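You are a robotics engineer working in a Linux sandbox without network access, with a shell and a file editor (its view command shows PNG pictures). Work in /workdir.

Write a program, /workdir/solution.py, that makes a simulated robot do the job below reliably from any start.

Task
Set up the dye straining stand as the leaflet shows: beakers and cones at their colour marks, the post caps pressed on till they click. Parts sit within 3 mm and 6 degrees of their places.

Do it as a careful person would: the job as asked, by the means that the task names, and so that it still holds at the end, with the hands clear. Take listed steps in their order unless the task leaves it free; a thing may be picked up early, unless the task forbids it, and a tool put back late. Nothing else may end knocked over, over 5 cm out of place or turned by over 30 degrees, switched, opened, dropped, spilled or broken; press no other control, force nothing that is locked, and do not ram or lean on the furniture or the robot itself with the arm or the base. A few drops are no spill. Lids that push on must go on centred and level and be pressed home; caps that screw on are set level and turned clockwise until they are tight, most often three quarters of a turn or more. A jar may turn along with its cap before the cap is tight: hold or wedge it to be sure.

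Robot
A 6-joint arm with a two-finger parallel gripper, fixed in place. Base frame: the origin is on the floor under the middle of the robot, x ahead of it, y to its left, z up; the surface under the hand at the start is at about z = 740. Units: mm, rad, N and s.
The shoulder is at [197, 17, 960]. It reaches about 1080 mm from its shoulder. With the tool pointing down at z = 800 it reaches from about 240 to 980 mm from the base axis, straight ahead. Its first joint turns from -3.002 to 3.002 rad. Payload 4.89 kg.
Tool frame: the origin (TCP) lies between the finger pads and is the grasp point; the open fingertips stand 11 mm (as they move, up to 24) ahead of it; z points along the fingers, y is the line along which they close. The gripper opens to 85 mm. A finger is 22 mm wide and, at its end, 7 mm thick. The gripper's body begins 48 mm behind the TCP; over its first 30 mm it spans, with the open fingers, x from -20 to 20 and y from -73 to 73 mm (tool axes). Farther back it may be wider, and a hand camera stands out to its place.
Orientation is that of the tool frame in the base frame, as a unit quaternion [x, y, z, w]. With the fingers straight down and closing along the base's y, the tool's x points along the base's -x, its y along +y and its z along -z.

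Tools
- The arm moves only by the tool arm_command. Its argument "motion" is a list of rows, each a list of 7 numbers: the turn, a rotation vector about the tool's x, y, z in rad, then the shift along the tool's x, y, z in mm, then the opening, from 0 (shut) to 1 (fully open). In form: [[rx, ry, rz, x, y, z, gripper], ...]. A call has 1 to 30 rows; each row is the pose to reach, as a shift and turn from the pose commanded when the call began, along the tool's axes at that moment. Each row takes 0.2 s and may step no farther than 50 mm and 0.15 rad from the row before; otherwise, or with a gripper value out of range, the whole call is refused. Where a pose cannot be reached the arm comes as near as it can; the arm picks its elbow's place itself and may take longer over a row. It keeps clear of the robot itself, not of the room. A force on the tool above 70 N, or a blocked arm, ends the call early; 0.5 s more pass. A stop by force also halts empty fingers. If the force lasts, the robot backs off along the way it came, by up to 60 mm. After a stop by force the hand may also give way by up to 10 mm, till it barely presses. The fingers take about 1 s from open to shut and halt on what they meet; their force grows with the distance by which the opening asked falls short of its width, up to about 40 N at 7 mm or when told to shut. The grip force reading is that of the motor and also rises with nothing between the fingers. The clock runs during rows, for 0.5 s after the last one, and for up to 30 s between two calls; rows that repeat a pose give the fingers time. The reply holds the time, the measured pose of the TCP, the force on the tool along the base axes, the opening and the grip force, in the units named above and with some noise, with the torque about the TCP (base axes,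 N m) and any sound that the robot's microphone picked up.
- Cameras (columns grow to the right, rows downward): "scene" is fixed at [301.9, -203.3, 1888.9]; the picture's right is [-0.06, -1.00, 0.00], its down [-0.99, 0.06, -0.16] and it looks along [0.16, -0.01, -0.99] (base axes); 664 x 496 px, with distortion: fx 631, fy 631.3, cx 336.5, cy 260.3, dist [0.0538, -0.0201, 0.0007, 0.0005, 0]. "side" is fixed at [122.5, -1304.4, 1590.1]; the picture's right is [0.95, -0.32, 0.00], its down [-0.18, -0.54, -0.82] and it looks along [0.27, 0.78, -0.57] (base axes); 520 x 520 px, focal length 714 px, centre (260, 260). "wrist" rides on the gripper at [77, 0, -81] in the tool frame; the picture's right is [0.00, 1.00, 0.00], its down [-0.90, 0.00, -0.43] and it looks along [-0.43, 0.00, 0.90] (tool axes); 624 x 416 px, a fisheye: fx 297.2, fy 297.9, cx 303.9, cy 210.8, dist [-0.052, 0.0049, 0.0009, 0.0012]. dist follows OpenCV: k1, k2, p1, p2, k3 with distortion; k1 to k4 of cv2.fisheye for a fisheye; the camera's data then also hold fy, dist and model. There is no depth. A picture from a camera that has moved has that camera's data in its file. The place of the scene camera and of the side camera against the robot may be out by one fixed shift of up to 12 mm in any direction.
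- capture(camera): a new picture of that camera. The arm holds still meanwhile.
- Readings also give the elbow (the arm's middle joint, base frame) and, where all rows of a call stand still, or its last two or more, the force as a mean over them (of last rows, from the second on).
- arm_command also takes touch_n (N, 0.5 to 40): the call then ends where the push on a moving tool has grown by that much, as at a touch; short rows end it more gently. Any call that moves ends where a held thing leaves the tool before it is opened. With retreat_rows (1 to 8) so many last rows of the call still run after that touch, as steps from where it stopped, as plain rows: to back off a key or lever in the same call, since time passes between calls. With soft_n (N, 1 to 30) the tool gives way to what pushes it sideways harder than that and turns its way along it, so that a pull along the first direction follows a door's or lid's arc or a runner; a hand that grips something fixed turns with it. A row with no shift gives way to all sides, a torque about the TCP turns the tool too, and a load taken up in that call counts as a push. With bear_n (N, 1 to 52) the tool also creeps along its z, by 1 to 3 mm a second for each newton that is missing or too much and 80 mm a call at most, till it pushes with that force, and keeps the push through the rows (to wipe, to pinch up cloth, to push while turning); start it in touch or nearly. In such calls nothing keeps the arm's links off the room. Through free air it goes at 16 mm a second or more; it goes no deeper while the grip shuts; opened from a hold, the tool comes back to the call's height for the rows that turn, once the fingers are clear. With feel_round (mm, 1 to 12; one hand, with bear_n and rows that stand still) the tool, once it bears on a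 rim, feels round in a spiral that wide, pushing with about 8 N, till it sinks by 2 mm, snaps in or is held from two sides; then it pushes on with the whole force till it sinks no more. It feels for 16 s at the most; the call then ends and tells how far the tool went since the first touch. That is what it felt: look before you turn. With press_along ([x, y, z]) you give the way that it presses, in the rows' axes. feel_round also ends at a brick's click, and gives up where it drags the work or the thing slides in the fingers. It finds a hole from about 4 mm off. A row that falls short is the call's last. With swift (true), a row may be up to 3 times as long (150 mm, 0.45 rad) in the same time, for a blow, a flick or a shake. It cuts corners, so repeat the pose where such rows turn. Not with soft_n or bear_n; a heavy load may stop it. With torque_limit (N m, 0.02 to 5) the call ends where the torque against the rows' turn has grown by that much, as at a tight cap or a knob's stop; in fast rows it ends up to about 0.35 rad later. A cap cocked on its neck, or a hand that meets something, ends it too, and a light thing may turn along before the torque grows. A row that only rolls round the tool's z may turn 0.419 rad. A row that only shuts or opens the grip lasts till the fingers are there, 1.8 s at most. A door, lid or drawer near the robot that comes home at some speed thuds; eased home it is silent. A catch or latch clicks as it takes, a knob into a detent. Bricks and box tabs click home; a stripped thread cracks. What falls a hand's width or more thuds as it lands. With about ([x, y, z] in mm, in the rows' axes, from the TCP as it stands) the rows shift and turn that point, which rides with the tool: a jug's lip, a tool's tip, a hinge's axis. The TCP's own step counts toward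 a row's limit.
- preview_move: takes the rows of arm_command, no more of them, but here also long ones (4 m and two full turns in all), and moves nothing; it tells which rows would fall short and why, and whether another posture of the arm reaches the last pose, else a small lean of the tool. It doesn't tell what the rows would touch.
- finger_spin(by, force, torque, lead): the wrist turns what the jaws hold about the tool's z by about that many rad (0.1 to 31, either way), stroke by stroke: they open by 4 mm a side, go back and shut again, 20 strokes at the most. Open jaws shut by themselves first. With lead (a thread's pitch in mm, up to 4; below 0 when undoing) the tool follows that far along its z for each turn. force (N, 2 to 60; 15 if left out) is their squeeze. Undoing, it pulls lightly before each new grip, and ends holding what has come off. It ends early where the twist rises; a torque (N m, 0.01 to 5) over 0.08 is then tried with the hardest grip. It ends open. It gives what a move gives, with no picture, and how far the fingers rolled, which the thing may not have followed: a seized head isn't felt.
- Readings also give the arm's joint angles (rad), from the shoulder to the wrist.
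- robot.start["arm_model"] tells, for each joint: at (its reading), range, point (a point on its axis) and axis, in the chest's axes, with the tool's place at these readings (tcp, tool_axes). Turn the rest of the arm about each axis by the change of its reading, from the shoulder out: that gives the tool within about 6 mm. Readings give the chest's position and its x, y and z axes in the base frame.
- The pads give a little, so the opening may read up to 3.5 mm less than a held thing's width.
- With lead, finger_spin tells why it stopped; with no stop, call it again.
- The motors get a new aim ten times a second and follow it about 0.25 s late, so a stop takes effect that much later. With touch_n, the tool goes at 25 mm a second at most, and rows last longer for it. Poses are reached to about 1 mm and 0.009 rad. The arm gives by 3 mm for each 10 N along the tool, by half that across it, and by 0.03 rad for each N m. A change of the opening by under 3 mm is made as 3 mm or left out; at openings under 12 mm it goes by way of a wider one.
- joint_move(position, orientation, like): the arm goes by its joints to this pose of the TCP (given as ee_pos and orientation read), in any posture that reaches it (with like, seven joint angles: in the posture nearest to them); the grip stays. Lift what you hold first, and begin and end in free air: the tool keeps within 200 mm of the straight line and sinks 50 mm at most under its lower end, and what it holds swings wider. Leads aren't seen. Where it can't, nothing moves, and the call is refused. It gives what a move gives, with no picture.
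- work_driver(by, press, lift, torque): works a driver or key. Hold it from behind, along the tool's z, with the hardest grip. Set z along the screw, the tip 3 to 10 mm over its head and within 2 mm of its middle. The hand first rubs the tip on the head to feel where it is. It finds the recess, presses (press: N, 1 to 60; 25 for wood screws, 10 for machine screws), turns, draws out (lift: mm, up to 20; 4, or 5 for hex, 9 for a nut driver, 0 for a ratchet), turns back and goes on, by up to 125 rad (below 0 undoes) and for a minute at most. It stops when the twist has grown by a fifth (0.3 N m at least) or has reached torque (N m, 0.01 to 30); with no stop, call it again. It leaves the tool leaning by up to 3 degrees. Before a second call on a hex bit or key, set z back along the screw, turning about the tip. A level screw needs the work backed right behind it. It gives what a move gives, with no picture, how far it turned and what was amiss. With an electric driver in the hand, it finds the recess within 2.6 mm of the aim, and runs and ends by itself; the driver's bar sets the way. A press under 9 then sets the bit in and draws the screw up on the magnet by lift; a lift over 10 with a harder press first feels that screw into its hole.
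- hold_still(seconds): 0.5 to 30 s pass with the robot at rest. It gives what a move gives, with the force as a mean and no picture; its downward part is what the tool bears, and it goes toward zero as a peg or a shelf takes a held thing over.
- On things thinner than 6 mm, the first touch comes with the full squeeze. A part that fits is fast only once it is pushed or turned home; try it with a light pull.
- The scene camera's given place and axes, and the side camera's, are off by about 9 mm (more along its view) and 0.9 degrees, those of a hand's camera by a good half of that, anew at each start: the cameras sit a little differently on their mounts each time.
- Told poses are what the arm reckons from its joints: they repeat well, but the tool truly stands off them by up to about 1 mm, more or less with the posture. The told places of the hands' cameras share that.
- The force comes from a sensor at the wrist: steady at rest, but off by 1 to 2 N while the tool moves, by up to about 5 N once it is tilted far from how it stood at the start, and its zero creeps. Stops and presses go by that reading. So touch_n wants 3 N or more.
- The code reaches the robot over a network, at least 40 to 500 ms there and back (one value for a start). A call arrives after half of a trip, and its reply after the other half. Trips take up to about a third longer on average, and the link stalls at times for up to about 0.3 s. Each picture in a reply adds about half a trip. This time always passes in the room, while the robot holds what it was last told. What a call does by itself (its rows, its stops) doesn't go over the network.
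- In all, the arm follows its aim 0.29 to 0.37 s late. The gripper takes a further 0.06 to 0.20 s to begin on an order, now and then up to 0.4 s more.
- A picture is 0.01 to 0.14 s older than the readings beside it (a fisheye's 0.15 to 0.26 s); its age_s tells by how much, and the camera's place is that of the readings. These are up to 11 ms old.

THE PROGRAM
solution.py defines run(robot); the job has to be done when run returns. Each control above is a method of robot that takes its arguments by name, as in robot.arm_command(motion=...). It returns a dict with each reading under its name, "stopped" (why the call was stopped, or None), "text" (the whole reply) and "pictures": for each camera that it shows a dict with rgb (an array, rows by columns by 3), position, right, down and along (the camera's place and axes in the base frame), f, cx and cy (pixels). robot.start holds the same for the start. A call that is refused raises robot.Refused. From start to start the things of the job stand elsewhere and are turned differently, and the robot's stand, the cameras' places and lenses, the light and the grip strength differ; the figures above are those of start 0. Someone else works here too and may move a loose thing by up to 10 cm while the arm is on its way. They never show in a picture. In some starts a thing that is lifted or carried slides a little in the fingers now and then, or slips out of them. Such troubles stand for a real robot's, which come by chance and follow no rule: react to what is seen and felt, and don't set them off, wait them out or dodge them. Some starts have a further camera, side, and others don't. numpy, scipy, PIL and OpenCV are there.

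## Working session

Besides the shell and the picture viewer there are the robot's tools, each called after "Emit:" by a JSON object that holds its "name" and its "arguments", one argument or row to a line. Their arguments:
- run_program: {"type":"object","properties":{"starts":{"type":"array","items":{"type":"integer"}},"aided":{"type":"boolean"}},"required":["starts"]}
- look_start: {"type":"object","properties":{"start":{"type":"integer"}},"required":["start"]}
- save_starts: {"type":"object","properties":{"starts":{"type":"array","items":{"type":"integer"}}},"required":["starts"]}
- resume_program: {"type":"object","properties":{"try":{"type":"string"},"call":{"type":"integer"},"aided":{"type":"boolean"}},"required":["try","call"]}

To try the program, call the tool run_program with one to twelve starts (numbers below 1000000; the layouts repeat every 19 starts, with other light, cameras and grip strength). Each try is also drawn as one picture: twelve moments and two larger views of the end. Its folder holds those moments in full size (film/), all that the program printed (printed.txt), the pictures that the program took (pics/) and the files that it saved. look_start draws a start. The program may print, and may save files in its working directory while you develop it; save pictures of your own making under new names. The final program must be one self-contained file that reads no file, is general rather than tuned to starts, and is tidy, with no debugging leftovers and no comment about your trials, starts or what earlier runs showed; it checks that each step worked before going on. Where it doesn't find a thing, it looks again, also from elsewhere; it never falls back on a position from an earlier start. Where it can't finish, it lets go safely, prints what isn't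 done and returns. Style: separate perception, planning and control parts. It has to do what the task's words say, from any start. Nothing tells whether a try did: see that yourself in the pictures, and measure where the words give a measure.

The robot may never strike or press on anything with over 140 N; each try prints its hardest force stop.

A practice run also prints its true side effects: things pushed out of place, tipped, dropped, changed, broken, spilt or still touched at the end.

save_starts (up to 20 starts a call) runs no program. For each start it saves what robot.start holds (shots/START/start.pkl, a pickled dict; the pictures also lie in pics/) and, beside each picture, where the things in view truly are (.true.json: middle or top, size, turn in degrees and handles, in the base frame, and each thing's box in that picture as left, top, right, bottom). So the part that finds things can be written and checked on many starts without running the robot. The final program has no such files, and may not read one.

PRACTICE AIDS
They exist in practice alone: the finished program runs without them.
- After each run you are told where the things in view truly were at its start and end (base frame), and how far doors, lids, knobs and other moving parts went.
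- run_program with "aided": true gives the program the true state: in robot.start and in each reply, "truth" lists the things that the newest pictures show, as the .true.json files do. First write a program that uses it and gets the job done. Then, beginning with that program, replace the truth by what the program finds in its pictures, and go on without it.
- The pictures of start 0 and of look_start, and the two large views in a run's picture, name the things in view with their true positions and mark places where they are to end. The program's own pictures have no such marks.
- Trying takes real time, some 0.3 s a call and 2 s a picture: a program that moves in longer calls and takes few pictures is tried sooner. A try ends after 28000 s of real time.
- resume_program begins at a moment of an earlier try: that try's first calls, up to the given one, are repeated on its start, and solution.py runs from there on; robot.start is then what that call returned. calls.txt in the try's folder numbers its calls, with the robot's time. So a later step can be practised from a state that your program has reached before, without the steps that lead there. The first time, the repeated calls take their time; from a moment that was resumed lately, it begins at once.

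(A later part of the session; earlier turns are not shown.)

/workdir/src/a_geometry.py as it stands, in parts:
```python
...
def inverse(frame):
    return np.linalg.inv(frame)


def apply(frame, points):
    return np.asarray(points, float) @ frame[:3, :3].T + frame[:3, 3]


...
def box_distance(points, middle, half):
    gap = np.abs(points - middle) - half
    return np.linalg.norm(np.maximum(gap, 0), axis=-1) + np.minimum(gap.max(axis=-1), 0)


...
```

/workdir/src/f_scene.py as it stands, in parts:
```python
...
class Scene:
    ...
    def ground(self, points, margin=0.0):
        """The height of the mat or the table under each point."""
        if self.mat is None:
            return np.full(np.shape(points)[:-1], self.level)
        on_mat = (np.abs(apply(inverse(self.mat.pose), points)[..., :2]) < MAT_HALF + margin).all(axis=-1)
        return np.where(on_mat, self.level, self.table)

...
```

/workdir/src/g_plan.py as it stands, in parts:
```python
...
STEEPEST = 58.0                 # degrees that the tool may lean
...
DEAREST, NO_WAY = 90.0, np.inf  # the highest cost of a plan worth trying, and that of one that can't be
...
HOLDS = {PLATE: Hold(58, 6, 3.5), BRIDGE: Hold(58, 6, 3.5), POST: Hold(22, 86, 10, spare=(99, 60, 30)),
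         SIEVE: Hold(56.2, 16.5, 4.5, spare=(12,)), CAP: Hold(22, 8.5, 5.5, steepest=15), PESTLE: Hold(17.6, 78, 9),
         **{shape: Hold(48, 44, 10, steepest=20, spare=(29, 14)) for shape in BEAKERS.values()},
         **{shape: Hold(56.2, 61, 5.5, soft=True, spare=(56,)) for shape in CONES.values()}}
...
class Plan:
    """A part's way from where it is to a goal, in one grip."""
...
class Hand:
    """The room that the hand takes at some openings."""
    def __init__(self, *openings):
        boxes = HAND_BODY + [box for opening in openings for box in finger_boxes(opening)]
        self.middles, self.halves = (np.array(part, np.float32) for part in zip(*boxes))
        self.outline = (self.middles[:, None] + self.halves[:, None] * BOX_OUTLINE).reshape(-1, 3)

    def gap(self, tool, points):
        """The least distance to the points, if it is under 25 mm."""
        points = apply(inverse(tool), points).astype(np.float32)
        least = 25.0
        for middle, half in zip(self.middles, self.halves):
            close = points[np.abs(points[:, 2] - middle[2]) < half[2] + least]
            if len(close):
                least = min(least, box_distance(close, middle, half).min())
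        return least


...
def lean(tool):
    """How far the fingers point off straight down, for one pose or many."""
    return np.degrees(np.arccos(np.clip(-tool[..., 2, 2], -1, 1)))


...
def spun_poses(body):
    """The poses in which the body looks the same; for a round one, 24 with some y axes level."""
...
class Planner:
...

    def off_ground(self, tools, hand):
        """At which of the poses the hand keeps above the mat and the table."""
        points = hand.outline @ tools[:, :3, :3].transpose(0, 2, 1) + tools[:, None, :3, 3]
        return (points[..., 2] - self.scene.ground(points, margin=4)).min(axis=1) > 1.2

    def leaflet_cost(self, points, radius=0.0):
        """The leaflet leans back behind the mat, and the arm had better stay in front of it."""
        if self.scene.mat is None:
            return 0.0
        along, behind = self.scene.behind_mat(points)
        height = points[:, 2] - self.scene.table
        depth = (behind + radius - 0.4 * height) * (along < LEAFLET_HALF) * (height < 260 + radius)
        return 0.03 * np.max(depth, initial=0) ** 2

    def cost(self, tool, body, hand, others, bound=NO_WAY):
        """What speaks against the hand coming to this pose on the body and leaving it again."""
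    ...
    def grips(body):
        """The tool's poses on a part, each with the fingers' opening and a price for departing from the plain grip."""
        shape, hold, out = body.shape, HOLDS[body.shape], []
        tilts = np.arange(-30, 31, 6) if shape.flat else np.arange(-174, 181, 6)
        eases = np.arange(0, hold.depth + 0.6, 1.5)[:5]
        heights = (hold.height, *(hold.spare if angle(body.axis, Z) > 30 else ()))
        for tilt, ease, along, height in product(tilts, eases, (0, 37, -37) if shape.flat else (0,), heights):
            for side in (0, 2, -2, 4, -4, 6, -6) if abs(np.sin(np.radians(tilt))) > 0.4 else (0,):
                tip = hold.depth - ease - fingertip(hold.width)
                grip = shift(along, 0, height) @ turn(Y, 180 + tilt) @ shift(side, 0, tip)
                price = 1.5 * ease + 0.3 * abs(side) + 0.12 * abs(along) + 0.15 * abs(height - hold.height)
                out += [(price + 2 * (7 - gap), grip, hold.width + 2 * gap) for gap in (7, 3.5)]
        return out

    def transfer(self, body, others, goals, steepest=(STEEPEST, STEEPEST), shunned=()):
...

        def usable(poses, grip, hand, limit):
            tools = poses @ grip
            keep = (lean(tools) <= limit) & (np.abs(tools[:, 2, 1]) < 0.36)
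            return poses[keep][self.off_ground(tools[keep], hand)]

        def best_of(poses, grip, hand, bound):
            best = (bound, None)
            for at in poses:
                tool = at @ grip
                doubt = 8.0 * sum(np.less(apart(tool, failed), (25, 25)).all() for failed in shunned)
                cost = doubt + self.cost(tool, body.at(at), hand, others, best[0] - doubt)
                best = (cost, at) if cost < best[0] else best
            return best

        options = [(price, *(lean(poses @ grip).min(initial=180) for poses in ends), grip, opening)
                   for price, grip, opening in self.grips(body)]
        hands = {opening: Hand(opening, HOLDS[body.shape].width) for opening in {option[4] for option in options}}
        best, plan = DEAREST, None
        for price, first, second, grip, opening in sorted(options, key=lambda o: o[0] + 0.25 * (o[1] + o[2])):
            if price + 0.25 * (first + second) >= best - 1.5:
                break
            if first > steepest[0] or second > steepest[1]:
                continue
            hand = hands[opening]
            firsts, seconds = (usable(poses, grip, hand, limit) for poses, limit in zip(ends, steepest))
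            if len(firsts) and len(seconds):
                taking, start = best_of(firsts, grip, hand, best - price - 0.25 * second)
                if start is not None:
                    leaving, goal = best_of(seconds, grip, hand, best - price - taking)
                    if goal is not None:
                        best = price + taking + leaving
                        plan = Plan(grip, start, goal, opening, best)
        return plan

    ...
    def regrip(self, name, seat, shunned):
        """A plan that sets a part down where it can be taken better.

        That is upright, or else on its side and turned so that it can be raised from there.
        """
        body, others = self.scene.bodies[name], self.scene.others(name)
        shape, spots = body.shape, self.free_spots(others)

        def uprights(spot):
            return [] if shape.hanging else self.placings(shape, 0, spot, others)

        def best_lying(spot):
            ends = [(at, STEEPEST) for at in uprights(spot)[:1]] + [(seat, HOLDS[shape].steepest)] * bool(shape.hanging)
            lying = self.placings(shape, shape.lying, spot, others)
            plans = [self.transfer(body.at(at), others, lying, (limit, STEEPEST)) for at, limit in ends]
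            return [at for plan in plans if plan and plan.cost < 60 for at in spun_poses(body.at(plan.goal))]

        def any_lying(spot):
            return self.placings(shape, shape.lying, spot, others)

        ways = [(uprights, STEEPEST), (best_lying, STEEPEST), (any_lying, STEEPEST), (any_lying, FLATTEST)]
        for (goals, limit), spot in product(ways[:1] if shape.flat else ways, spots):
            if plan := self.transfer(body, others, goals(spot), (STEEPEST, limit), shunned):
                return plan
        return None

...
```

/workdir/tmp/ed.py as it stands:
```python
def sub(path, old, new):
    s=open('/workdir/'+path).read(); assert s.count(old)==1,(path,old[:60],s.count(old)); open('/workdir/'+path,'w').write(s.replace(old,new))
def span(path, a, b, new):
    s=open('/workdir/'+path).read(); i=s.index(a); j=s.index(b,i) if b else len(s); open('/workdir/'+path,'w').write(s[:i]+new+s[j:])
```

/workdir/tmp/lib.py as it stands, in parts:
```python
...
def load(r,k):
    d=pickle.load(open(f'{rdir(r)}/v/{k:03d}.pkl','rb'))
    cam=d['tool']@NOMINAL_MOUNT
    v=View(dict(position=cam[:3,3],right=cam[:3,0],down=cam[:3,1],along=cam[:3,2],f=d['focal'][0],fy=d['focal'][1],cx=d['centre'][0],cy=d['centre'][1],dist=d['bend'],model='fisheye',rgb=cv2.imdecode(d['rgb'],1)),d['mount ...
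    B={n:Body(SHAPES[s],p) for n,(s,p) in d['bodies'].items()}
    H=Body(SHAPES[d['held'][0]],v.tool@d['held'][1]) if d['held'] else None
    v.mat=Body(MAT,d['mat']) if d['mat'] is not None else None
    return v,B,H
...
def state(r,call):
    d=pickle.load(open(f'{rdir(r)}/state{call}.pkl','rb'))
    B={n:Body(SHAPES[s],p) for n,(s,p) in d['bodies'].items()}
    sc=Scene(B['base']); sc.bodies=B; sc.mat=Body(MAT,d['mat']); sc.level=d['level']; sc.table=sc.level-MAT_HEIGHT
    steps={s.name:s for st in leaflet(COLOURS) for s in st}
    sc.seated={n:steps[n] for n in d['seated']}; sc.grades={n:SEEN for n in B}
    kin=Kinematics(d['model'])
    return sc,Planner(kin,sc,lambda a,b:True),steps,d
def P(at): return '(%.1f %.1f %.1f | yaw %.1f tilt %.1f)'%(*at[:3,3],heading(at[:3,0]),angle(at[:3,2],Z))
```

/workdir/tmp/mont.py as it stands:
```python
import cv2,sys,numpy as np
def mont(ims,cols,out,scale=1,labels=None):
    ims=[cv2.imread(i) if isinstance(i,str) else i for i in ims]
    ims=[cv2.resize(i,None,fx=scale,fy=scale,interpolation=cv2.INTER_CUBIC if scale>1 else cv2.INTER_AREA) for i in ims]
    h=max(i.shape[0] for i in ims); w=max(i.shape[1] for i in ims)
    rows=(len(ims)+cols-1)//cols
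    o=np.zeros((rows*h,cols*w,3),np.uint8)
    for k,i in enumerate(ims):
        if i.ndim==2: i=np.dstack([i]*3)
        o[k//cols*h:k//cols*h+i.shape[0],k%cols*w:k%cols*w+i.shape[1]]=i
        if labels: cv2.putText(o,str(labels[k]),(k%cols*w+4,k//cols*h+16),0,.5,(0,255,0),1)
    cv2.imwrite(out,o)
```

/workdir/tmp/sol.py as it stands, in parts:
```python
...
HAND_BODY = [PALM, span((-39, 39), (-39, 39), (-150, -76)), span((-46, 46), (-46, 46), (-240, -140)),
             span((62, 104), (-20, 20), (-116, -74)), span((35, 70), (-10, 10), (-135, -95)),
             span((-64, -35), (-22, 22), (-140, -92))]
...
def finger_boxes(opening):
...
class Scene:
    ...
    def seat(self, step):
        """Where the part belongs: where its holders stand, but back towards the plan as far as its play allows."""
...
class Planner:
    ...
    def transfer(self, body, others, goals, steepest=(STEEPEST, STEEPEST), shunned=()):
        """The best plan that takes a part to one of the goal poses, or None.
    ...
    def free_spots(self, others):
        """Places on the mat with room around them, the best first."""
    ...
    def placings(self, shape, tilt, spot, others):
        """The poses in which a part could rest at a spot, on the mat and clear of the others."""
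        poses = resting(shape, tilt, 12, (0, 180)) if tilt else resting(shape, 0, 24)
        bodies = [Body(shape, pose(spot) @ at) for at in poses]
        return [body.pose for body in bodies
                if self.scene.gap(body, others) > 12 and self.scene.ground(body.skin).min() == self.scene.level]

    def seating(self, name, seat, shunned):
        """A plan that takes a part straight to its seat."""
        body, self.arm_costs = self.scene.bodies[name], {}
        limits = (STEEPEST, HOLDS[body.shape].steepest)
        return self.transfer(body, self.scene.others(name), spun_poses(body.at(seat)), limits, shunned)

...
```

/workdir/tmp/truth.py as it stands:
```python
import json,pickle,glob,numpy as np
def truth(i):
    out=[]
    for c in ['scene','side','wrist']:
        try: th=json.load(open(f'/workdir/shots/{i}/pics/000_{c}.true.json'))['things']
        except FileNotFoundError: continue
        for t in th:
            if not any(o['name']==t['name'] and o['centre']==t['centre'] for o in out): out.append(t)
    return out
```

View /workdir/tmp/a.png

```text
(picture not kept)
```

```bash
cd /workdir; cat src/b_shapes.py src/c_kit.py
```

```text
# ======================================================================================
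# The kit's shapes
# ======================================================================================

# A cue weighs red, green and blue so that it is higher on a thing than beside it.
LIGHT = np.array([0.33, 0.34, 0.33])
WOOD = np.array([1.0, 0.0, -0.9])
CUES = {"yellow": np.array([0.4, 0.5, -0.9]), "pink": np.array([0.6, -0.8, 0.2]),
        "teal": np.array([-0.9, 0.45, 0.45])}
SPACING = 2.5
EDGE, PAINT, RIDGE = 0, 1, 2


class Shape:
    """A rigid thing: the edges that show in a picture, its solid and points on its skin.

    Each edge sample holds its place, its tangent, and for both faces that meet there
    the outward normal and the way into that face.
    """

    def __init__(self, name, cue, height, symmetry=0, top=1, wall=None, contrast=0.2, translucent=False):
        """Symmetry counts the like turns about z (0: round). Top and wall say whether these
        faces are lighter (1) or darker (-1) than the ground; with no wall, only tops give edges."""
        self.name, self.cue, self.height, self.symmetry = name, cue, height, symmetry
        self.top, self.wall, self.contrast, self.translucent = top, wall, contrast, translucent
        self.middle = np.array([0, 0, height / 2])
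        self.lying = 90         # its tilt when it lies on its side
        self.topples = False    # whether it can't stay so
        self.tumbled = None     # a shape with the edges that show when it is far from upright, if they are others
        self.ambiguous = False  # whether it looks much the same however it rests
        self.shadowed = False   # whether the hand's shadow may make its top darker than its walls
        self.hanging = 0.0      # how far above the ground it is kept when upright
        self.samples, self.limbs, self.solids, self.hollows, self.skin = [], [], [], [], []

    def add_edge(self, place, tangent, normals, ways, kind=EDGE, cue=None):
        fields = (place, tangent, *normals, *ways, self.cue if cue is None else cue, (kind, 0, 0))
        self.samples.append(np.stack([np.broadcast_to(f, place.shape) for f in fields], axis=1))

    def add_line(self, a, b, normals, ways, least=2, **look):
        a, b = np.array(a, float), np.array(b, float)
        length = np.linalg.norm(b - a)
        along = np.linspace(1.5, length - 1.5, max(least, int(length / SPACING)))
        self.add_edge(a + along[:, None] * unit(b - a), unit(b - a), normals, ways, **look)

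    def add_ring(self, centre, radius, normals, ways, **look):
        """Normals and ways are given as (outward, upward)."""
        out = circle(max(int(min(56, 6 * radius)), int(2 * np.pi * radius / SPACING)))
        normals, ways = ([r * out + z * Z for r, z in pairs] for pairs in (normals, ways))
        self.add_edge(centre + radius * out, np.cross(Z, out), normals, ways, **look)

    def add_box(self, middle, half, edges=True, mesh=5.0):
        middle, half = np.array(middle, float), np.array(half, float)
        self.solids.append(lambda p: box_distance(p, middle, half))
        grid = np.stack(np.meshgrid(*[np.linspace(-h, h, int(2 * h / mesh) + 2) for h in half]), -1).reshape(-1, 3)
        self.skin.append(middle + grid[box_distance(grid, 0, half) > -1e-6])
        for k in range(3 if edges else 0):
            along, first, second = np.roll(np.eye(3), -k, axis=0)
            for a in (first, -first):
                for b in (second, -second):
                    corner = middle + (a + b) * half
                    self.add_line(corner - along * half, corner + along * half, (a, b), (-b, -a), least=24)

    def add_bore(self, x, y, radius, low, high, chamfer=0.0):
        """A round hole. Only one with a chamfer gives edges."""
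        def distance(p):
            return np.maximum(np.hypot(p[..., 0] - x, p[..., 1] - y) - radius - 0.5 * chamfer, low - p[..., 2])
        self.hollows.append(distance)
        if chamfer:
            slope, rise = (-0.58, 0.81), (0.81, 0.58)
            self.add_ring((x, y, high), radius + chamfer, ((0, 1), slope), ((1, 0), -np.array(rise)))
            self.add_ring((x, y, high - chamfer), radius, (slope, (-1, 0)), (rise, (0, -1)))

    def add_mark(self, x, y, z, half, cue):
        middle, half = np.array([x, y, z], float), np.array([*half, 0.0])
        for out, along in ((X, Y), (-X, Y), (Y, X), (-Y, X)):
            self.add_line(middle + (out - along) * half, middle + (out + along) * half,
                          (Z, Z), (-out, out), kind=PAINT, cue=cue)

    def add_turned(self, profile, rings=(), limbs=(), at=(0, 0), cue=None):
        """A solid of revolution. Its (radius, height) profile runs counter-clockwise."""
        profile, centre = np.array(profile, float), np.array([*at, 0.0])
        sides = np.roll(profile, -1, axis=0) - profile
        ways = unit(sides)
        normals = ways[:, ::-1] * (1, -1)
        for k in rings:
            self.add_ring(centre + profile[k, 1] * Z, profile[k, 0], (normals[k - 1], normals[k]),
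                          (-ways[k - 1], ways[k]), cue=cue)
        for k in limbs:
            self.add_limb(profile[k], profile[k] + sides[k], centre, cue)
        for start, side in zip(profile, sides):
            for radius, z in np.linspace(start, start + side, int(np.linalg.norm(side) / 4) + 2)[:-1]:
                if radius > 0:
                    self.skin.append(centre + z * Z + radius * circle(max(8, int(1.5 * radius))))
        self.solids.append(turned_distance(profile, centre))

    def add_limb(self, start, end, centre=np.zeros(3), cue=None):
        """A round wall, whose outline depends on where it is seen from."""
        start, end = np.array(start, float), np.array(end, float)
        length = np.linalg.norm(end - start)
        way = (end - start) / length
        for along in np.linspace(1, length - 1, max(2, int(length / 1.5))):
            self.limbs.append([*centre[:2], *(start + along * way), *way, *(self.cue if cue is None else cue)])

    def finish(self):
        self.samples = np.concatenate(self.samples or [np.zeros((0, 8, 3))])
        self.limbs = np.array(self.limbs).reshape(-1, 9)
        self.skin = np.concatenate(self.skin)
        self.skin = self.skin[self.distance(self.skin) < 0.5]
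        self.radius = np.linalg.norm(self.skin - self.middle, axis=1).max()
        self.flat = self.radius > 3 * self.height
        return self

    @property
    def tilts(self):
        """The tilts at which it rests with nothing to lean on."""
        return (0, 180) if self.topples else (0, self.lying, 180)

    def distance(self, points):
        out = np.min([solid(points) for solid in self.solids], axis=0)
        for hollow in self.hollows:
            out = np.maximum(out, -hollow(points))
        return out


def turned_distance(profile, centre, cell=0.2, border=6.0):
    """The signed distance to a solid of revolution, tabulated over radius and height."""
    low = np.array([0, profile[:, 1].min() - border])
    count = np.ceil((profile.max(axis=0) + border - low) / cell).astype(int)
    inside = np.zeros(count[::-1], np.uint8)
    cv2.fillPoly(inside, [np.round((profile - low) / cell).astype(np.int32)], 1)
    table = cell * (cv2.distanceTransform(1 - inside, cv2.DIST_L2, 5) - cv2.distanceTransform(inside, cv2.DIST_L2, 5))

    def distance(points):
        flat = np.stack([np.hypot(points[..., 0] - centre[0], points[..., 1] - centre[1]), points[..., 2]], -1)
        index = (flat - low) / cell
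        held = np.clip(index, 0, count - 1)
        near = table[(held[..., 1] + 0.5).astype(int), (held[..., 0] + 0.5).astype(int)]
        return near + cell * np.linalg.norm(index - held, axis=-1)
    return distance


COLOURS = ("yellow", "pink", "teal")
MAT_HALF, MAT_HEIGHT = np.array([428.0, 147.5]), 9.0
BASE_HALF = np.array([150.0, 60.0])
DECK, SOCKET_FLOOR, ROW, MARK_ROW = 22.0, 6.0, 18.0, -36.0
PITCH, POST_REACH, RECESS_REACH = 74.0, 128.0, 118.0
SLAB, POST_SHOULDER, COLLAR, RACK_TOP = 12.0, 111.5, 52.0, 58.0


def make_mat():
    shape = Shape("mat", -WOOD, MAT_HEIGHT, symmetry=2)
    shape.add_box((0, 0, MAT_HEIGHT / 2), (*MAT_HALF, MAT_HEIGHT / 2), edges=False, mesh=40)
    shape.add_mark(0, 0, MAT_HEIGHT, MAT_HALF, -WOOD)
    return shape.finish()


def make_rack():
    shape = Shape("rack", WOOD, RACK_TOP, symmetry=2)
    shape.add_box((0, 0, RACK_TOP - 4), (113, 31, 4), edges=False)
    for side in (-1, 1):
        shape.add_box((side * 108, 0, RACK_TOP / 2), (5, 31, RACK_TOP / 2), edges=False)
    for k in (-1, 0, 1):
        shape.add_bore(k * PITCH, 0, 25, 0, RACK_TOP)
    return shape.finish()


def make_base(mark_cues=(-LIGHT, -LIGHT, -LIGHT)):
    shape = Shape("base", LIGHT, DECK, symmetry=1)
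    shape.add_box((0, 0, DECK / 2), (*BASE_HALF, DECK / 2))
    for k, cue in enumerate(mark_cues):
        shape.add_mark((k - 1) * PITCH, MARK_ROW, DECK + 0.25, (17.9, 10.9), cue)
    shape.add_bore(RECESS_REACH, MARK_ROW, 12.5, SOCKET_FLOOR, DECK)
    for side in (-1, 1):
        shape.add_turned([(0, DECK), (4, DECK), (4, 33), (0, 33)], at=(side * PITCH / 2, ROW))
        middle = np.array([side * POST_REACH, ROW, DECK])
        shape.hollows.append(lambda p, m=middle: box_distance(p, m, (11.5, 11.5, DECK - SOCKET_FLOOR)))
    return shape.finish()


def make_slab(name, cue, half_length, hole_radius, pin_reach, pin_radius):
    shape = Shape(name, cue, SLAB, symmetry=2)
    shape.add_box((0, 0, SLAB / 2), (half_length, 29, SLAB / 2))
    for k in (-1, 0, 1):
        shape.add_bore(k * PITCH, 0, hole_radius, -SLAB, SLAB, chamfer=1)
    for side in (-1, 1):
        shape.add_bore(side * pin_reach, 0, pin_radius, -SLAB, SLAB, chamfer=1)
    return shape.finish()


def make_post():
    shape = Shape("post", WOOD, 134, symmetry=4, top=0, wall=-1)
    shape.shadowed = True
    shape.add_box((0, 0, POST_SHOULDER / 2), (11, 11, POST_SHOULDER / 2))
    shape.add_turned([(0, 110), (4.9, 110), (4.9, 131), (3.4, 134), (0, 134)], rings=(3,), cue=-WOOD)
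    shape.add_limb((4.9, POST_SHOULDER), (4.9, 131), cue=LIGHT)
    return shape.finish()


def make_beaker(colour):
    """Upright, it shows little but its band and its rim. From the side or from below it looks milky."""
    shape = Shape(colour + " beaker", CUES[colour], 58, contrast=0.3, translucent=True)
    shape.tumbled = Shape(shape.name, CUES[colour], 58, top=0, wall=0, contrast=0.3)
    shape.add_turned([(0, 0), (24, 0), (24, 58), (22.5, 58), (22.5, 2), (0, 2)])
    shape.add_ring((0, 0, 58.7), 23.3, ((0, 1), (0, 1)), ((1, 0), (1, 0)), kind=RIDGE)
    shape.tumbled.add_turned([(0, 0), (23.8, 0), (23.8, 58), (0, 58)], rings=(1, 2), cue=LIGHT)
    shape.tumbled.add_limb((23.8, 0), (23.8, 9), cue=LIGHT)
    shape.tumbled.samples = [ring[::3] for ring in shape.tumbled.samples]   # the band has to tell its colour
    for look in (shape, shape.tumbled):
        for height, way in ((31.4, 1), (50.7, -1)):
            look.add_ring((0, 0, height), 24.2, ((1, 0), (1, 0)), ((0, way), (0, -way)), kind=PAINT)
        look.add_limb((24.4, 31.4), (24.4, 50.7))
        look.finish()
    return shape


def make_cone(colour):
    shape = Shape(colour + " cone", CUES[colour], 69, top=0, wall=0, contrast=0.4)
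    shape.lying, shape.hanging = 65, RACK_TOP - COLLAR
    shape.add_turned([(2, 0), (4, 0), (4, 16), (23.5, 42), (23.5, COLLAR), (28.1, COLLAR), (28.1, 69), (25, 69),
                      (25, 55), (20.4, 55), (20.4, 43), (2, 18)], rings=(5, 6, 7, 9), limbs=(5,))
    return shape.finish()


def make_sieve():
    shape = Shape("sieve", LIGHT, 21, contrast=0.3)
    shape.lying, shape.topples = 60, True
    shape.add_turned([(0, 0), (24.5, 0), (24.5, 10), (28.1, 10), (28.1, 21), (22.8, 21), (22.8, 2), (0, 2)],
                     rings=(1, 3, 4, 5))
    return shape.finish()


def make_cap():
    shape = Shape("cap", -LIGHT, 18, top=0, wall=0, contrast=0.4)
    shape.ambiguous = True
    shape.add_turned([(5.1, 0), (11, 0), (11, 13.2), (8.2, 18), (0, 18), (0, 13), (5.1, 13)],
                     rings=(1, 2, 3), limbs=(1, 2))
    shape.add_ring((0, 0, 0), 5.1, ((0, -1), (0, -1)), ((1, 0), (-1, 0)), kind=PAINT, cue=LIGHT)
    return shape.finish()


def make_pestle():
    shape = Shape("pestle", 1.3 * WOOD, 92, top=-1, wall=-1, contrast=0.35)
    shape.add_turned([(0, 0), (9.7, 0), (11.8, 2.5), (11.8, 22), (6.8, 36.5), (8, 82), (8.8, 85), (8.8, 88.5),
                      (5.6, 92), (0, 92)], rings=(1, 2, 7, 8), limbs=(2, 3, 4))
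    return shape.finish()


MAT, RACK, BASE, POST = make_mat(), make_rack(), make_base(), make_post()
PLATE = make_slab("well plate", LIGHT, 106.2, 24.7, PITCH / 2, 4.5)
BRIDGE = make_slab("bridge", 0.7 * WOOD, 145.2, 24.3, POST_REACH, 5.4)
BEAKERS = {colour: make_beaker(colour) for colour in COLOURS}
CONES = {colour: make_cone(colour) for colour in COLOURS}
SIEVE, CAP, PESTLE = make_sieve(), make_cap(), make_pestle()


@dataclass(eq=False)
class Step:
    """One part's place in the stand."""
    name: str
    shape: Shape
    seat: np.ndarray      # the part's pose on the base
    holders: tuple        # the things that take it
    entry: float          # how far above its seat it first meets them


def leaflet(colours):
    """The leaflet's stages in their order, for the colours of the marks along the row."""
    row = [((k - 1) * PITCH, colour) for k, colour in enumerate(colours)]
    ends = [(-POST_REACH, "first"), (POST_REACH, "second")]
    shoulder = SOCKET_FLOOR + POST_SHOULDER
    cone = shoulder + SLAB - COLLAR
    return [
        [Step("well plate", PLATE, shift(0, ROW, DECK), ("base",), 11)],
        [Step(f"{end} post", POST, shift(x, ROW, SOCKET_FLOOR), ("base",), 16) for x, end in ends],
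        [Step(f"{colour} beaker", BEAKERS[colour], shift(x, ROW, DECK), ("well plate",), 12) for x, colour in row],
        [Step("bridge", BRIDGE, shift(0, ROW, shoulder), ("first post", "second post"), 23)],
        [Step(f"{end} cap", CAP, shift(x, ROW, shoulder + SLAB), (f"{end} post",), 11) for x, end in ends],
        [Step(f"{colour} cone", CONES[colour], shift(x, ROW, cone), ("bridge",), 24) for x, colour in row],
        [Step(f"sieve for the {colour} cone", SIEVE, shift(x, ROW, cone + 59), (f"{colour} cone",), 10)
         for x, colour in row],
        [Step("pestle", PESTLE, shift(RECESS_REACH, MARK_ROW, SOCKET_FLOOR), ("base",), 16)]]


# The hand as boxes (middle, half size) in the tool frame.

PAD_HALF_WIDTH = 11.0
BOX_OUTLINE = np.array([p for p in np.ndindex(3, 3, 3) if p.count(1) <= 1]) - 1.0


def span(x, y, z):
    ends = np.array([x, y, z], float)
    return ends.mean(axis=1), np.abs(ends[:, 1] - ends[:, 0]) / 2


PALM = span((-20, 20), (-45, 45), (-80, -55))
HAND_BODY = [PALM, span((-39, 39), (-39, 39), (-150, -76)), span((-46, 46), (-46, 46), (-240, -140)),
             span((62, 104), (-20, 20), (-116, -74)), span((35, 70), (-10, 10), (-135, -95)),
             span((-64, -35), (-22, 22), (-140, -92))]


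def fingertip(opening):
    """How far the fingertips stand ahead of the TCP."""
    return np.sqrt(57 ** 2 - (opening / 2 - 6) ** 2) - 32.8


def finger_boxes(opening):
    inner, tip, boxes = opening / 2, fingertip(opening), []
    knuckle, elbow = 62 + 0.13 * opening, inner + 32
    for side in (-1, 1):
        for half_width, ys, zs in ((PAD_HALF_WIDTH, (inner, inner + 7.5), (tip - 38, tip)),
                                   (8, (inner + 7, inner + 13.5), (tip - 45, tip - 8)),
                                   (19.5, (inner, elbow), (tip - 55, tip - 38)),
                                   (19.5, (inner * 0.6, (elbow + knuckle) / 2), (tip - 72, tip - 50)),
                                   (19.5, (inner * 0.3, knuckle), (-95, tip - 64))):
            boxes.append(span((-half_width, half_width), side * np.array(ys), zs))
    return boxes
```

```bash
cd /workdir/tmp; cat > t40.py <<'E'
from lib import *
import cProfile,pstats
sc,pl,steps,d=state('022_start94',312)
v,B,H=load('022_start94',97)
n='loose pink cone 0'; sc.bodies[n]=B[n]; print(P(B[n].pose))
st=steps['pink cone']; seat=sc.seat(st)
t=time.time(); p=pl.seating(n,seat,[]); print(p and p.cost,time.time()-t)
others=sc.others(n); body=B[n]; spot=pl.free_spots(others)[0]
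pr=cProfile.Profile(); pr.enable(); t=time.time()
p=pl.transfer(body,others,pl.placings(body.shape,65,spot,others)); print(p and p.cost,time.time()-t)
pr.disable(); pstats.Stats(pr).sort_stats('cumtime').print_stats(14)
E
python3 t40.py 2>&1 | cut -c1-150; grep -n "STROKE\|study\|plan \|SETBACK\|stayed" ../runs/022_start87/dev.txt | sed -n 1,60p | cut -c1-210
```

```text
(600.2 -434.4 752.0 | yaw 70.1 tilt 65.0)
None 3.5729329586029053
None 44.59822940826416
         10176835 function calls in 44.598 seconds

   Ordered by: cumulative time
   List reduced from 110 to 14 due to restriction <14>

   ncalls  tottime  percall  cumtime  percall filename:lineno(function)
        1    0.039    0.039   44.590   44.590 /workdir/tmp/sol.py:1508(transfer)
     4694    0.075    0.000   42.335    0.009 /workdir/tmp/sol.py:1520(best_of)
    13986    0.548    0.000   42.235    0.003 /workdir/tmp/sol.py:1457(cost)
    14000   10.084    0.001   36.620    0.003 /workdir/tmp/sol.py:1392(gap)
   259456    5.420    0.000   24.255    0.000 /workdir/tmp/sol.py:90(box_distance)
   842713   18.474    0.000   18.474    0.000 {method 'reduce' of 'numpy.ufunc' objects}
   273442    0.103    0.000   12.763    0.000 {method 'max' of 'numpy.ndarray' objects}
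   486130    4.499    0.000    4.573    0.000 /workdir/tmp/sol.py:49(apply)
   181842    0.053    0.000    2.100    0.000 /workdir/tmp/sol.py:440(skin)
    14520    0.010    0.000    1.990    0.000 /workdir/tmp/sol.py:1539(<genexpr>)
     9680    0.127    0.000    1.980    0.000 /workdir/tmp/sol.py:1515(usable)
     9680    0.351    0.000    1.767    0.000 /workdir/tmp/sol.py:1443(off_ground)


14:  plan loose well plate 0 final (346.0 15.3 748.3 | yaw -89.9 tilt 0.0) lean 12/12 yaw -90/-90 open 72
47:  plan loose post 0 final (550.6 10.7 748.2 | yaw 0.3 tilt 0.0) lean 0/0 yaw 0/0 open 36
56:SETBACK the post slipped out of the fingers
67:  study loose post 0 True (497.4 -100.7 759.0 | yaw -93.8 tilt 90.0) moved [-21.33  -4.19  -0.72] sup 0.80 TRUE square post err [ 1.51  1.15 -0.97] tilt 90
70:  plan loose post 1 final (550.5 90.8 748.2 | yaw 1.0 tilt 0.0) lean 0/0 yaw 1/0 open 36
102:  plan loose post 0 REGRIP (497.4 -100.7 759.0 | yaw 86.2 tilt 90.0) lean 0/0 yaw 10/-90 open 36
105:  stayed True sup 0.92
107:  STROKE loose post 0 ('(431.1 -115.2 793.9 | yaw 165.0 tilt 180.0)', array([25.87, 10.72,  0.  ]))
115:  study loose post 0 True (521.2 -89.5 759.2 | yaw 100.8 tilt 90.0) moved [ 0.14  0.28 -0.04] sup 0.75 TRUE square post err [ 1.31  1.28 -0.81] tilt 90
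117:  STROKE loose post 0 ('(454.9 -104.2 794.0 | yaw 165.0 tilt 180.0)', array([-25.87, -10.72,   0.  ]))
125:  study loose post 0 True (386.4 -120.3 759.3 | yaw -79.7 tilt 90.0) moved [-0.08 -0.07  0.04] sup 0.75 TRUE square post err [23.29  4.69 -0.72] tilt 90
127:  STROKE loose post 0 ('(453.5 -110.2 794.2 | yaw 165.0 tilt 180.0)', array([-27.76,  -3.65,   0.  ]))
135:  study loose post 0 True (470.3 -103.9 759.0 | yaw 101.5 tilt 90.0) moved [-0.05  0.08 -0.19] sup 0.81 TRUE square post err [ 1.41  1.04 -0.99] tilt 90
137:  STROKE loose post 0 ('(403.2 -114.0 793.9 | yaw 120.0 tilt 180.0)', array([27.76,  3.65,  0.  ]))
145:  study loose post 0 True (387.9 -122.1 759.1 | yaw -79.3 tilt 90.0) moved [ 0.31 -0.02 -0.17] sup 0.76 TRUE square post err [23.78  5.08 -0.86] tilt 90
147:  STROKE loose post 0 ('(454.2 -107.5 794.0 | yaw 120.0 tilt 180.0)', array([-27.76,   3.65,   0.  ]))
155:  study loose post 0 True (471.6 -97.9 759.2 | yaw 100.3 tilt 90.0) moved [ 0.13 -0.53 -0.66] sup 0.81 TRUE square post err [ 0.6   1.28 -0.76] tilt 90
157:  plan loose post 0 REGRIP (471.6 -97.9 759.2 | yaw -79.7 tilt 90.0) lean 1/0 yaw 10/-90 open 36
159:  stayed True sup 0.88
176:  study loose post 0 True (551.8 -58.0 760.0 | yaw 179.7 tilt 90.0) moved [-0.75  0.05 -0.87] sup 0.79 TRUE square post err [ 2.18 -0.02 -0.01] tilt 90
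178:  plan loose post 0 REGRIP (551.8 -58.0 760.0 | yaw -0.3 tilt 90.0) lean 54/36 yaw 83/-0 open 36
180:  stayed True sup 0.71
191:SETBACK the second post could not be taken the right way up
202:  study loose post 0 True (551.2 90.3 748.1 | yaw 0.5 tilt 0.0) moved [-0.05 -0.13 -0.05] sup 0.79 TRUE square post err [ 1.22  0.32 -0.92] tilt 0
204:  plan loose post 0 final (551.2 90.3 748.1 | yaw 0.5 tilt 0.0) lean 0/0 yaw 0/-90 open 36
206:  stayed True sup 0.70
236:  plan loose yellow beaker 0 final (445.5 13.4 748.2 | yaw -15.0 tilt 0.0) lean 0/0 yaw -15/-60 open 62
269:  plan loose pink beaker 0 final (406.8 -64.7 748.1 | yaw -30.0 tilt 0.0) lean 0/0 yaw -30/-45 open 62
302:  plan loose teal beaker 0 final (423.4 92.2 748.2 | yaw -0.0 tilt 0.0) lean 0/0 yaw -0/-60 open 62
335:  plan loose bridge 0 final (346.1 -289.6 748.1 | yaw -89.9 tilt 0.0) lean 0/0 yaw -90/-90 open 72
371:  study loose cap 0 True (260.5 -482.3 757.1 | yaw -177.5 tilt 180.0) moved [-0.13  0.24  0.06] sup 0.82 TRUE post cap err [ 1.45  0.68 -0.85] tilt 180
375:  study loose cap 1 True (346.2 -619.5 748.1 | yaw 0.5 tilt 0.0) moved [-0.44  0.24  0.02] sup 0.90 TRUE mesh sieve err [-0.79 79.51 -1.85] tilt 0
378:  plan loose cap 1 final (346.2 -619.5 748.1 | yaw -75.0 tilt 0.0) lean 0/0 yaw -75/-0 open 36
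380:  stayed True sup 0.78
418:  plan loose cap 0 REGRIP (260.5 -482.3 757.1 | yaw 105.0 tilt 180.0) lean 54/36 yaw -75/30 open 36
420:  stayed True sup 0.70
436:  study loose cap 0 True (522.0 85.8 759.1 | yaw 119.5 tilt 90.0) moved [-0.15 -0.46  0.13] sup 0.90 TRUE post cap err [ 0.79  0.2  -0.94] tilt 88
438:  plan loose cap 0 REGRIP (522.0 85.8 759.1 | yaw 29.5 tilt 90.0) lean 54/36 yaw 29/-0 open 36
440:  stayed True sup 0.90
```

```bash
cd /workdir/tmp; cat ed.py; cat > e60.py <<'E'
from ed import *
g='/workdir/src/g_plan.py'
sub(g,'''        boxes = HAND_BODY + [box for opening in openings for box in finger_boxes(opening)]
''','''        self.opening = max(openings)
        boxes = sorted(HAND_BODY + [box for opening in openings for box in finger_boxes(opening)],
                       key=lambda box: -box[0][2])
''')
sub(g,'''        """The least distance to the points, if it is under 25 mm."""
        points = apply(inverse(tool), points).astype(np.float32)
        least = 25.0
        for middle, half in zip(self.middles, self.halves):
            close = points[np.abs(points[:, 2] - middle[2]) < half[2] + least]
            if len(close):
                least = min(least, box_distance(close, middle, half).min())
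        return least
''','''        """The least distance to the points, if it is under 25 mm. The search ends at the first plain clash."""
        points = apply(inverse(tool), points).astype(np.float32)
        points = points[(np.abs(points[:, 0]) < 130) & (np.abs(points[:, 1]) < 100) & (points[:, 2] < 50)]
        least = 25.0
        for middle, half in zip(self.middles, self.halves):
            near = np.abs(points[:, 1:] - middle[1:]) < half[1:] + max(least, 0)
            least = box_distance(points[near[:, 0] & near[:, 1]], middle, half).min(initial=least)
            if least < -1.5:
                break
        return least
''')
span(g,'''    def off_ground(self, tools, hand):''','''    def leaflet_cost(''','''    def usable(self, poses, grip, hand, steepest):
        """Those of a part's poses in which the hand on it neither leans too far nor touches the mat or the table."""
        tools = poses @ grip
        keep = (lean(tools) <= steepest) & (np.abs(tools[:, 2, 1]) < 0.36)
        points = hand.outline @ tools[keep, :3, :3].transpose(0, 2, 1) + tools[keep, None, :3, 3]
        return poses[keep][(points[..., 2] - self.scene.ground(points, margin=4)).min(axis=1) > 1.2]

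''')
sub(g,'''        """The tool's poses on a part, each with the fingers' opening and a price for departing from the plain grip."""
        shape, hold, out = body.shape, HOLDS[body.shape], []
''','''        """The tool's poses on a part, each with the hand as it opens and a price for departing from the plain grip."""
        shape, hold, out = body.shape, HOLDS[body.shape], []
        hands = {gap: Hand(hold.width + 2 * gap, hold.width) for gap in (7, 3.5)}
''')
sub(g,'''                out += [(price + 2 * (7 - gap), grip, hold.width + 2 * gap) for gap in (7, 3.5)]
        return out
''','''                out += [(price + 2 * (7 - gap), grip, hand) for gap, hand in hands.items()]
        return out

    def can_take(self, body, others):
        """Whether the hand gets round a part at all."""
        poses = np.array(spun_poses(body))
        return any(price + self.cost(at @ grip, body.at(at), hand, others, DEAREST - price) < DEAREST
                   for price, grip, hand in sorted(self.grips(body), key=lambda option: option[0])
                   for at in self.usable(poses, grip, hand, STEEPEST))
''')
span(g,'''        def usable(poses, grip, hand, limit):''','''        def best_of(''','')
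sub(g,'''        options = [(price, *(lean(poses @ grip).min(initial=180) for poses in ends), grip, opening)
                   for price, grip, opening in self.grips(body)]
        hands = {opening: Hand(opening, HOLDS[body.shape].width) for opening in {option[4] for option in options}}
        best, plan = DEAREST, None
        for price, first, second, grip, opening in sorted(''','''        options = [(price, *(lean(poses @ grip).min(initial=180) for poses in ends), grip, hand)
                   for price, grip, hand in self.grips(body)]
        best, plan = DEAREST, None
        for price, first, second, grip, hand in sorted(''')
sub(g,'''            hand = hands[opening]
            firsts, seconds = (usable(''','''            firsts, seconds = (self.usable(''')
sub(g,'Plan(grip, start, goal, opening, best)','Plan(grip, start, goal, hand.opening, best)')
sub(g,'''        shape, spots = body.shape, self.free_spots(others)
''','''        if not self.can_take(body, others):
            return None
        shape, spots = body.shape, self.free_spots(others)
''')
E
cp -r ../src /tmp/src_022; python3 e60.py; cat >> t40.py <<'E'
t=time.time(); print('can',pl.can_take(body,others),time.time()-t)
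t=time.time(); print('regrip',pl.regrip(n,seat,[]),time.time()-t)
E
python3 t40.py 2>&1 | cut -c1-150; sed -n 80,98p ../src/a_geometry.py; grep -n "def gap" -A12 ../src/f_scene.py ../src/e_search.py; grep -n "def ground" -A14 ../src/*.py
```

```text
def sub(path, old, new):
    s=open('/workdir/'+path).read(); assert s.count(old)==1,(path,old[:60],s.count(old)); open('/workdir/'+path,'w').write(s.replace(old,new))
def span(path, a, b, new):
    s=open('/workdir/'+path).read(); i=s.index(a); j=s.index(b,i) if b else len(s); open('/workdir/'+path,'w').write(s[:i]+new+s[j:])
(600.2 -434.4 752.0 | yaw 70.1 tilt 65.0)
None 3.585204601287842
None 46.78035235404968
         10176835 function calls in 46.780 seconds

   Ordered by: cumulative time
   List reduced from 110 to 14 due to restriction <14>

   ncalls  tottime  percall  cumtime  percall filename:lineno(function)
        1    0.050    0.050   46.772   46.772 /workdir/tmp/sol.py:1508(transfer)
     4694    0.098    0.000   44.333    0.009 /workdir/tmp/sol.py:1520(best_of)
    13986    0.626    0.000   44.203    0.003 /workdir/tmp/sol.py:1457(cost)
    14000   10.492    0.001   38.088    0.003 /workdir/tmp/sol.py:1392(gap)
   259456    5.546    0.000   25.173    0.000 /workdir/tmp/sol.py:90(box_distance)
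   842713   19.257    0.000   19.257    0.000 {method 'reduce' of 'numpy.ufunc' objects}
   273442    0.109    0.000   13.326    0.000 {method 'max' of 'numpy.ndarray' objects}
   486130    4.773    0.000    4.855    0.000 /workdir/tmp/sol.py:49(apply)
   181842    0.056    0.000    2.227    0.000 /workdir/tmp/sol.py:440(skin)
    14520    0.012    0.000    2.156    0.000 /workdir/tmp/sol.py:1539(<genexpr>)
     9680    0.155    0.000    2.144    0.000 /workdir/tmp/sol.py:1515(usable)
     9680    0.376    0.000    1.888    0.000 /workdir/tmp/sol.py:1443(off_ground)


Traceback (most recent call last):
  File "/workdir/tmp/t40.py", line 12, in <module>
    t=time.time(); print('can',pl.can_take(body,others),time.time()-t)
                               ^^^^^^^^^^^
AttributeError: 'Planner' object has no attribute 'can_take'
    """The pose that lies that share of the way from a to b."""
    part = Rotation.from_rotvec(share * rotation_vector(inverse(a) @ b)).as_matrix()
    return pose(a[:3, 3] + share * (b[:3, 3] - a[:3, 3]), a[:3, :3] @ part)


def apart(a, b):
    """The distance (mm) and the angle (degrees) between two poses."""
    return np.linalg.norm(a[:3, 3] - b[:3, 3]), np.degrees(np.linalg.norm(rotation_vector(inverse(a) @ b)))


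def box_distance(points, middle, half):
    gap = np.abs(points - middle) - half
    return np.linalg.norm(np.maximum(gap, 0), axis=-1) + np.minimum(gap.max(axis=-1), 0)


def circle(count):
    a = (np.arange(count) + 0.5) * 2 * np.pi / count
    return np.stack([np.cos(a), np.sin(a), np.zeros(count)], axis=1)

../src/f_scene.py:130:    def gap(body, others):
../src/f_scene.py-131-        near = [other for other in others if other.near(body.middle, body.shape.radius + 5)]
../src/f_scene.py-132-        return min([other.distance(body.skin).min() for other in near], default=np.inf)
../src/f_scene.py-133-
../src/f_scene.py-134-    def possible(self, body, others):
../src/f_scene.py-135-        """Whether a body could be there: borne by something and inside nothing."""
../src/f_scene.py-136-        gap = self.gap(body, others)
../src/f_scene.py-137-        steady = np.abs(np.subtract(body.shape.tilts, angle(body.axis, Z))).min() < 25
../src/f_scene.py-138-        borne = body.bottom > self.table - 5 and (gap < 5 or steady and body.bottom < self.level + 10)
../src/f_scene.py-139-        distinct = all(np.linalg.norm(body.middle - other.middle) > 9 for other in others)
../src/f_scene.py-140-        return borne and distinct and gap > -4 and self.in_work_area(body.middle)
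../src/f_scene.py-141-
../src/f_scene.py-142-    def at_rest(self, body, eye):
../src/f_scene.py:94:    def ground(self, points, margin=0.0):
../src/f_scene.py-95-        """The height of the mat or the table under each point."""
../src/f_scene.py-96-        if self.mat is None:
../src/f_scene.py-97-            return np.full(np.shape(points)[:-1], self.level)
../src/f_scene.py-98-        on_mat = (np.abs(apply(inverse(self.mat.pose), points)[..., :2]) < MAT_HALF + margin).all(axis=-1)
../src/f_scene.py-99-        return np.where(on_mat, self.level, self.table)
../src/f_scene.py-100-
../src/f_scene.py-101-    def find_mat(self, views):
../src/f_scene.py-102-        rests = [shift(z=-MAT_HEIGHT) @ turn(Z, yaw) for yaw in range(180)]
../src/f_scene.py-103-        options = proposals(MAT, rests, views[:1], self.level, near=self.base.middle, reach=150)[:3]
../src/f_scene.py-104-        fits = [fit(body, views, self.others(), (20, 20, 0.01), (0.01, 0.01, 10)) for body in options]
../src/f_scene.py-105-        best = max(fits, key=by_support, default=None)
../src/f_scene.py-106-        if best and best.support > 0.4:
../src/f_scene.py-107-            self.mat = best.body
../src/f_scene.py-108-Traceback (most recent call last):
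  File "/workdir/tmp/e60.py", line 3, in <module>
    sub(g,'''        boxes = HAND_BODY + [box for opening in openings for box in finger_boxes(opening)]
    ~~~^^^^^^^^^^^^^^^^^^^^^^^^^^^^^^^^^^^^^^^^^^^^^^^^^^^^^^^^^^^^^^^^^^^^^^^^^^^^^^^^^^^^^^^^^^^^^^^^
    ''','''        self.opening = max(openings)
    ^^^^^^^^^^^^^^^^^^^^^^^^^^^^^^^^^^^^^^^^^^^
            boxes = sorted(HAND_BODY + [box for opening in openings for box in finger_boxes(opening)],
            ^^^^^^^^^^^^^^^^^^^^^^^^^^^^^^^^^^^^^^^^^^^^^^^^^^^^^^^^^^^^^^^^^^^^^^^^^^^^^^^^^^^^^^^^^^
                           key=lambda box: -box[0][2])
                           ^^^^^^^^^^^^^^^^^^^^^^^^^^^
    ''')
    ^^^^
  File "/workdir/tmp/ed.py", line 2, in sub
    s=open('/workdir/'+path).read(); assert s.count(old)==1,(path,old[:60],s.count(old)); open('/workdir/'+path,'w').write(s.replace(old,new))
      ~~~~^^^^^^^^^^^^^^^^^^
FileNotFoundError: [Errno 2] No such file or directory: '/workdir//workdir/src/g_plan.py'
```

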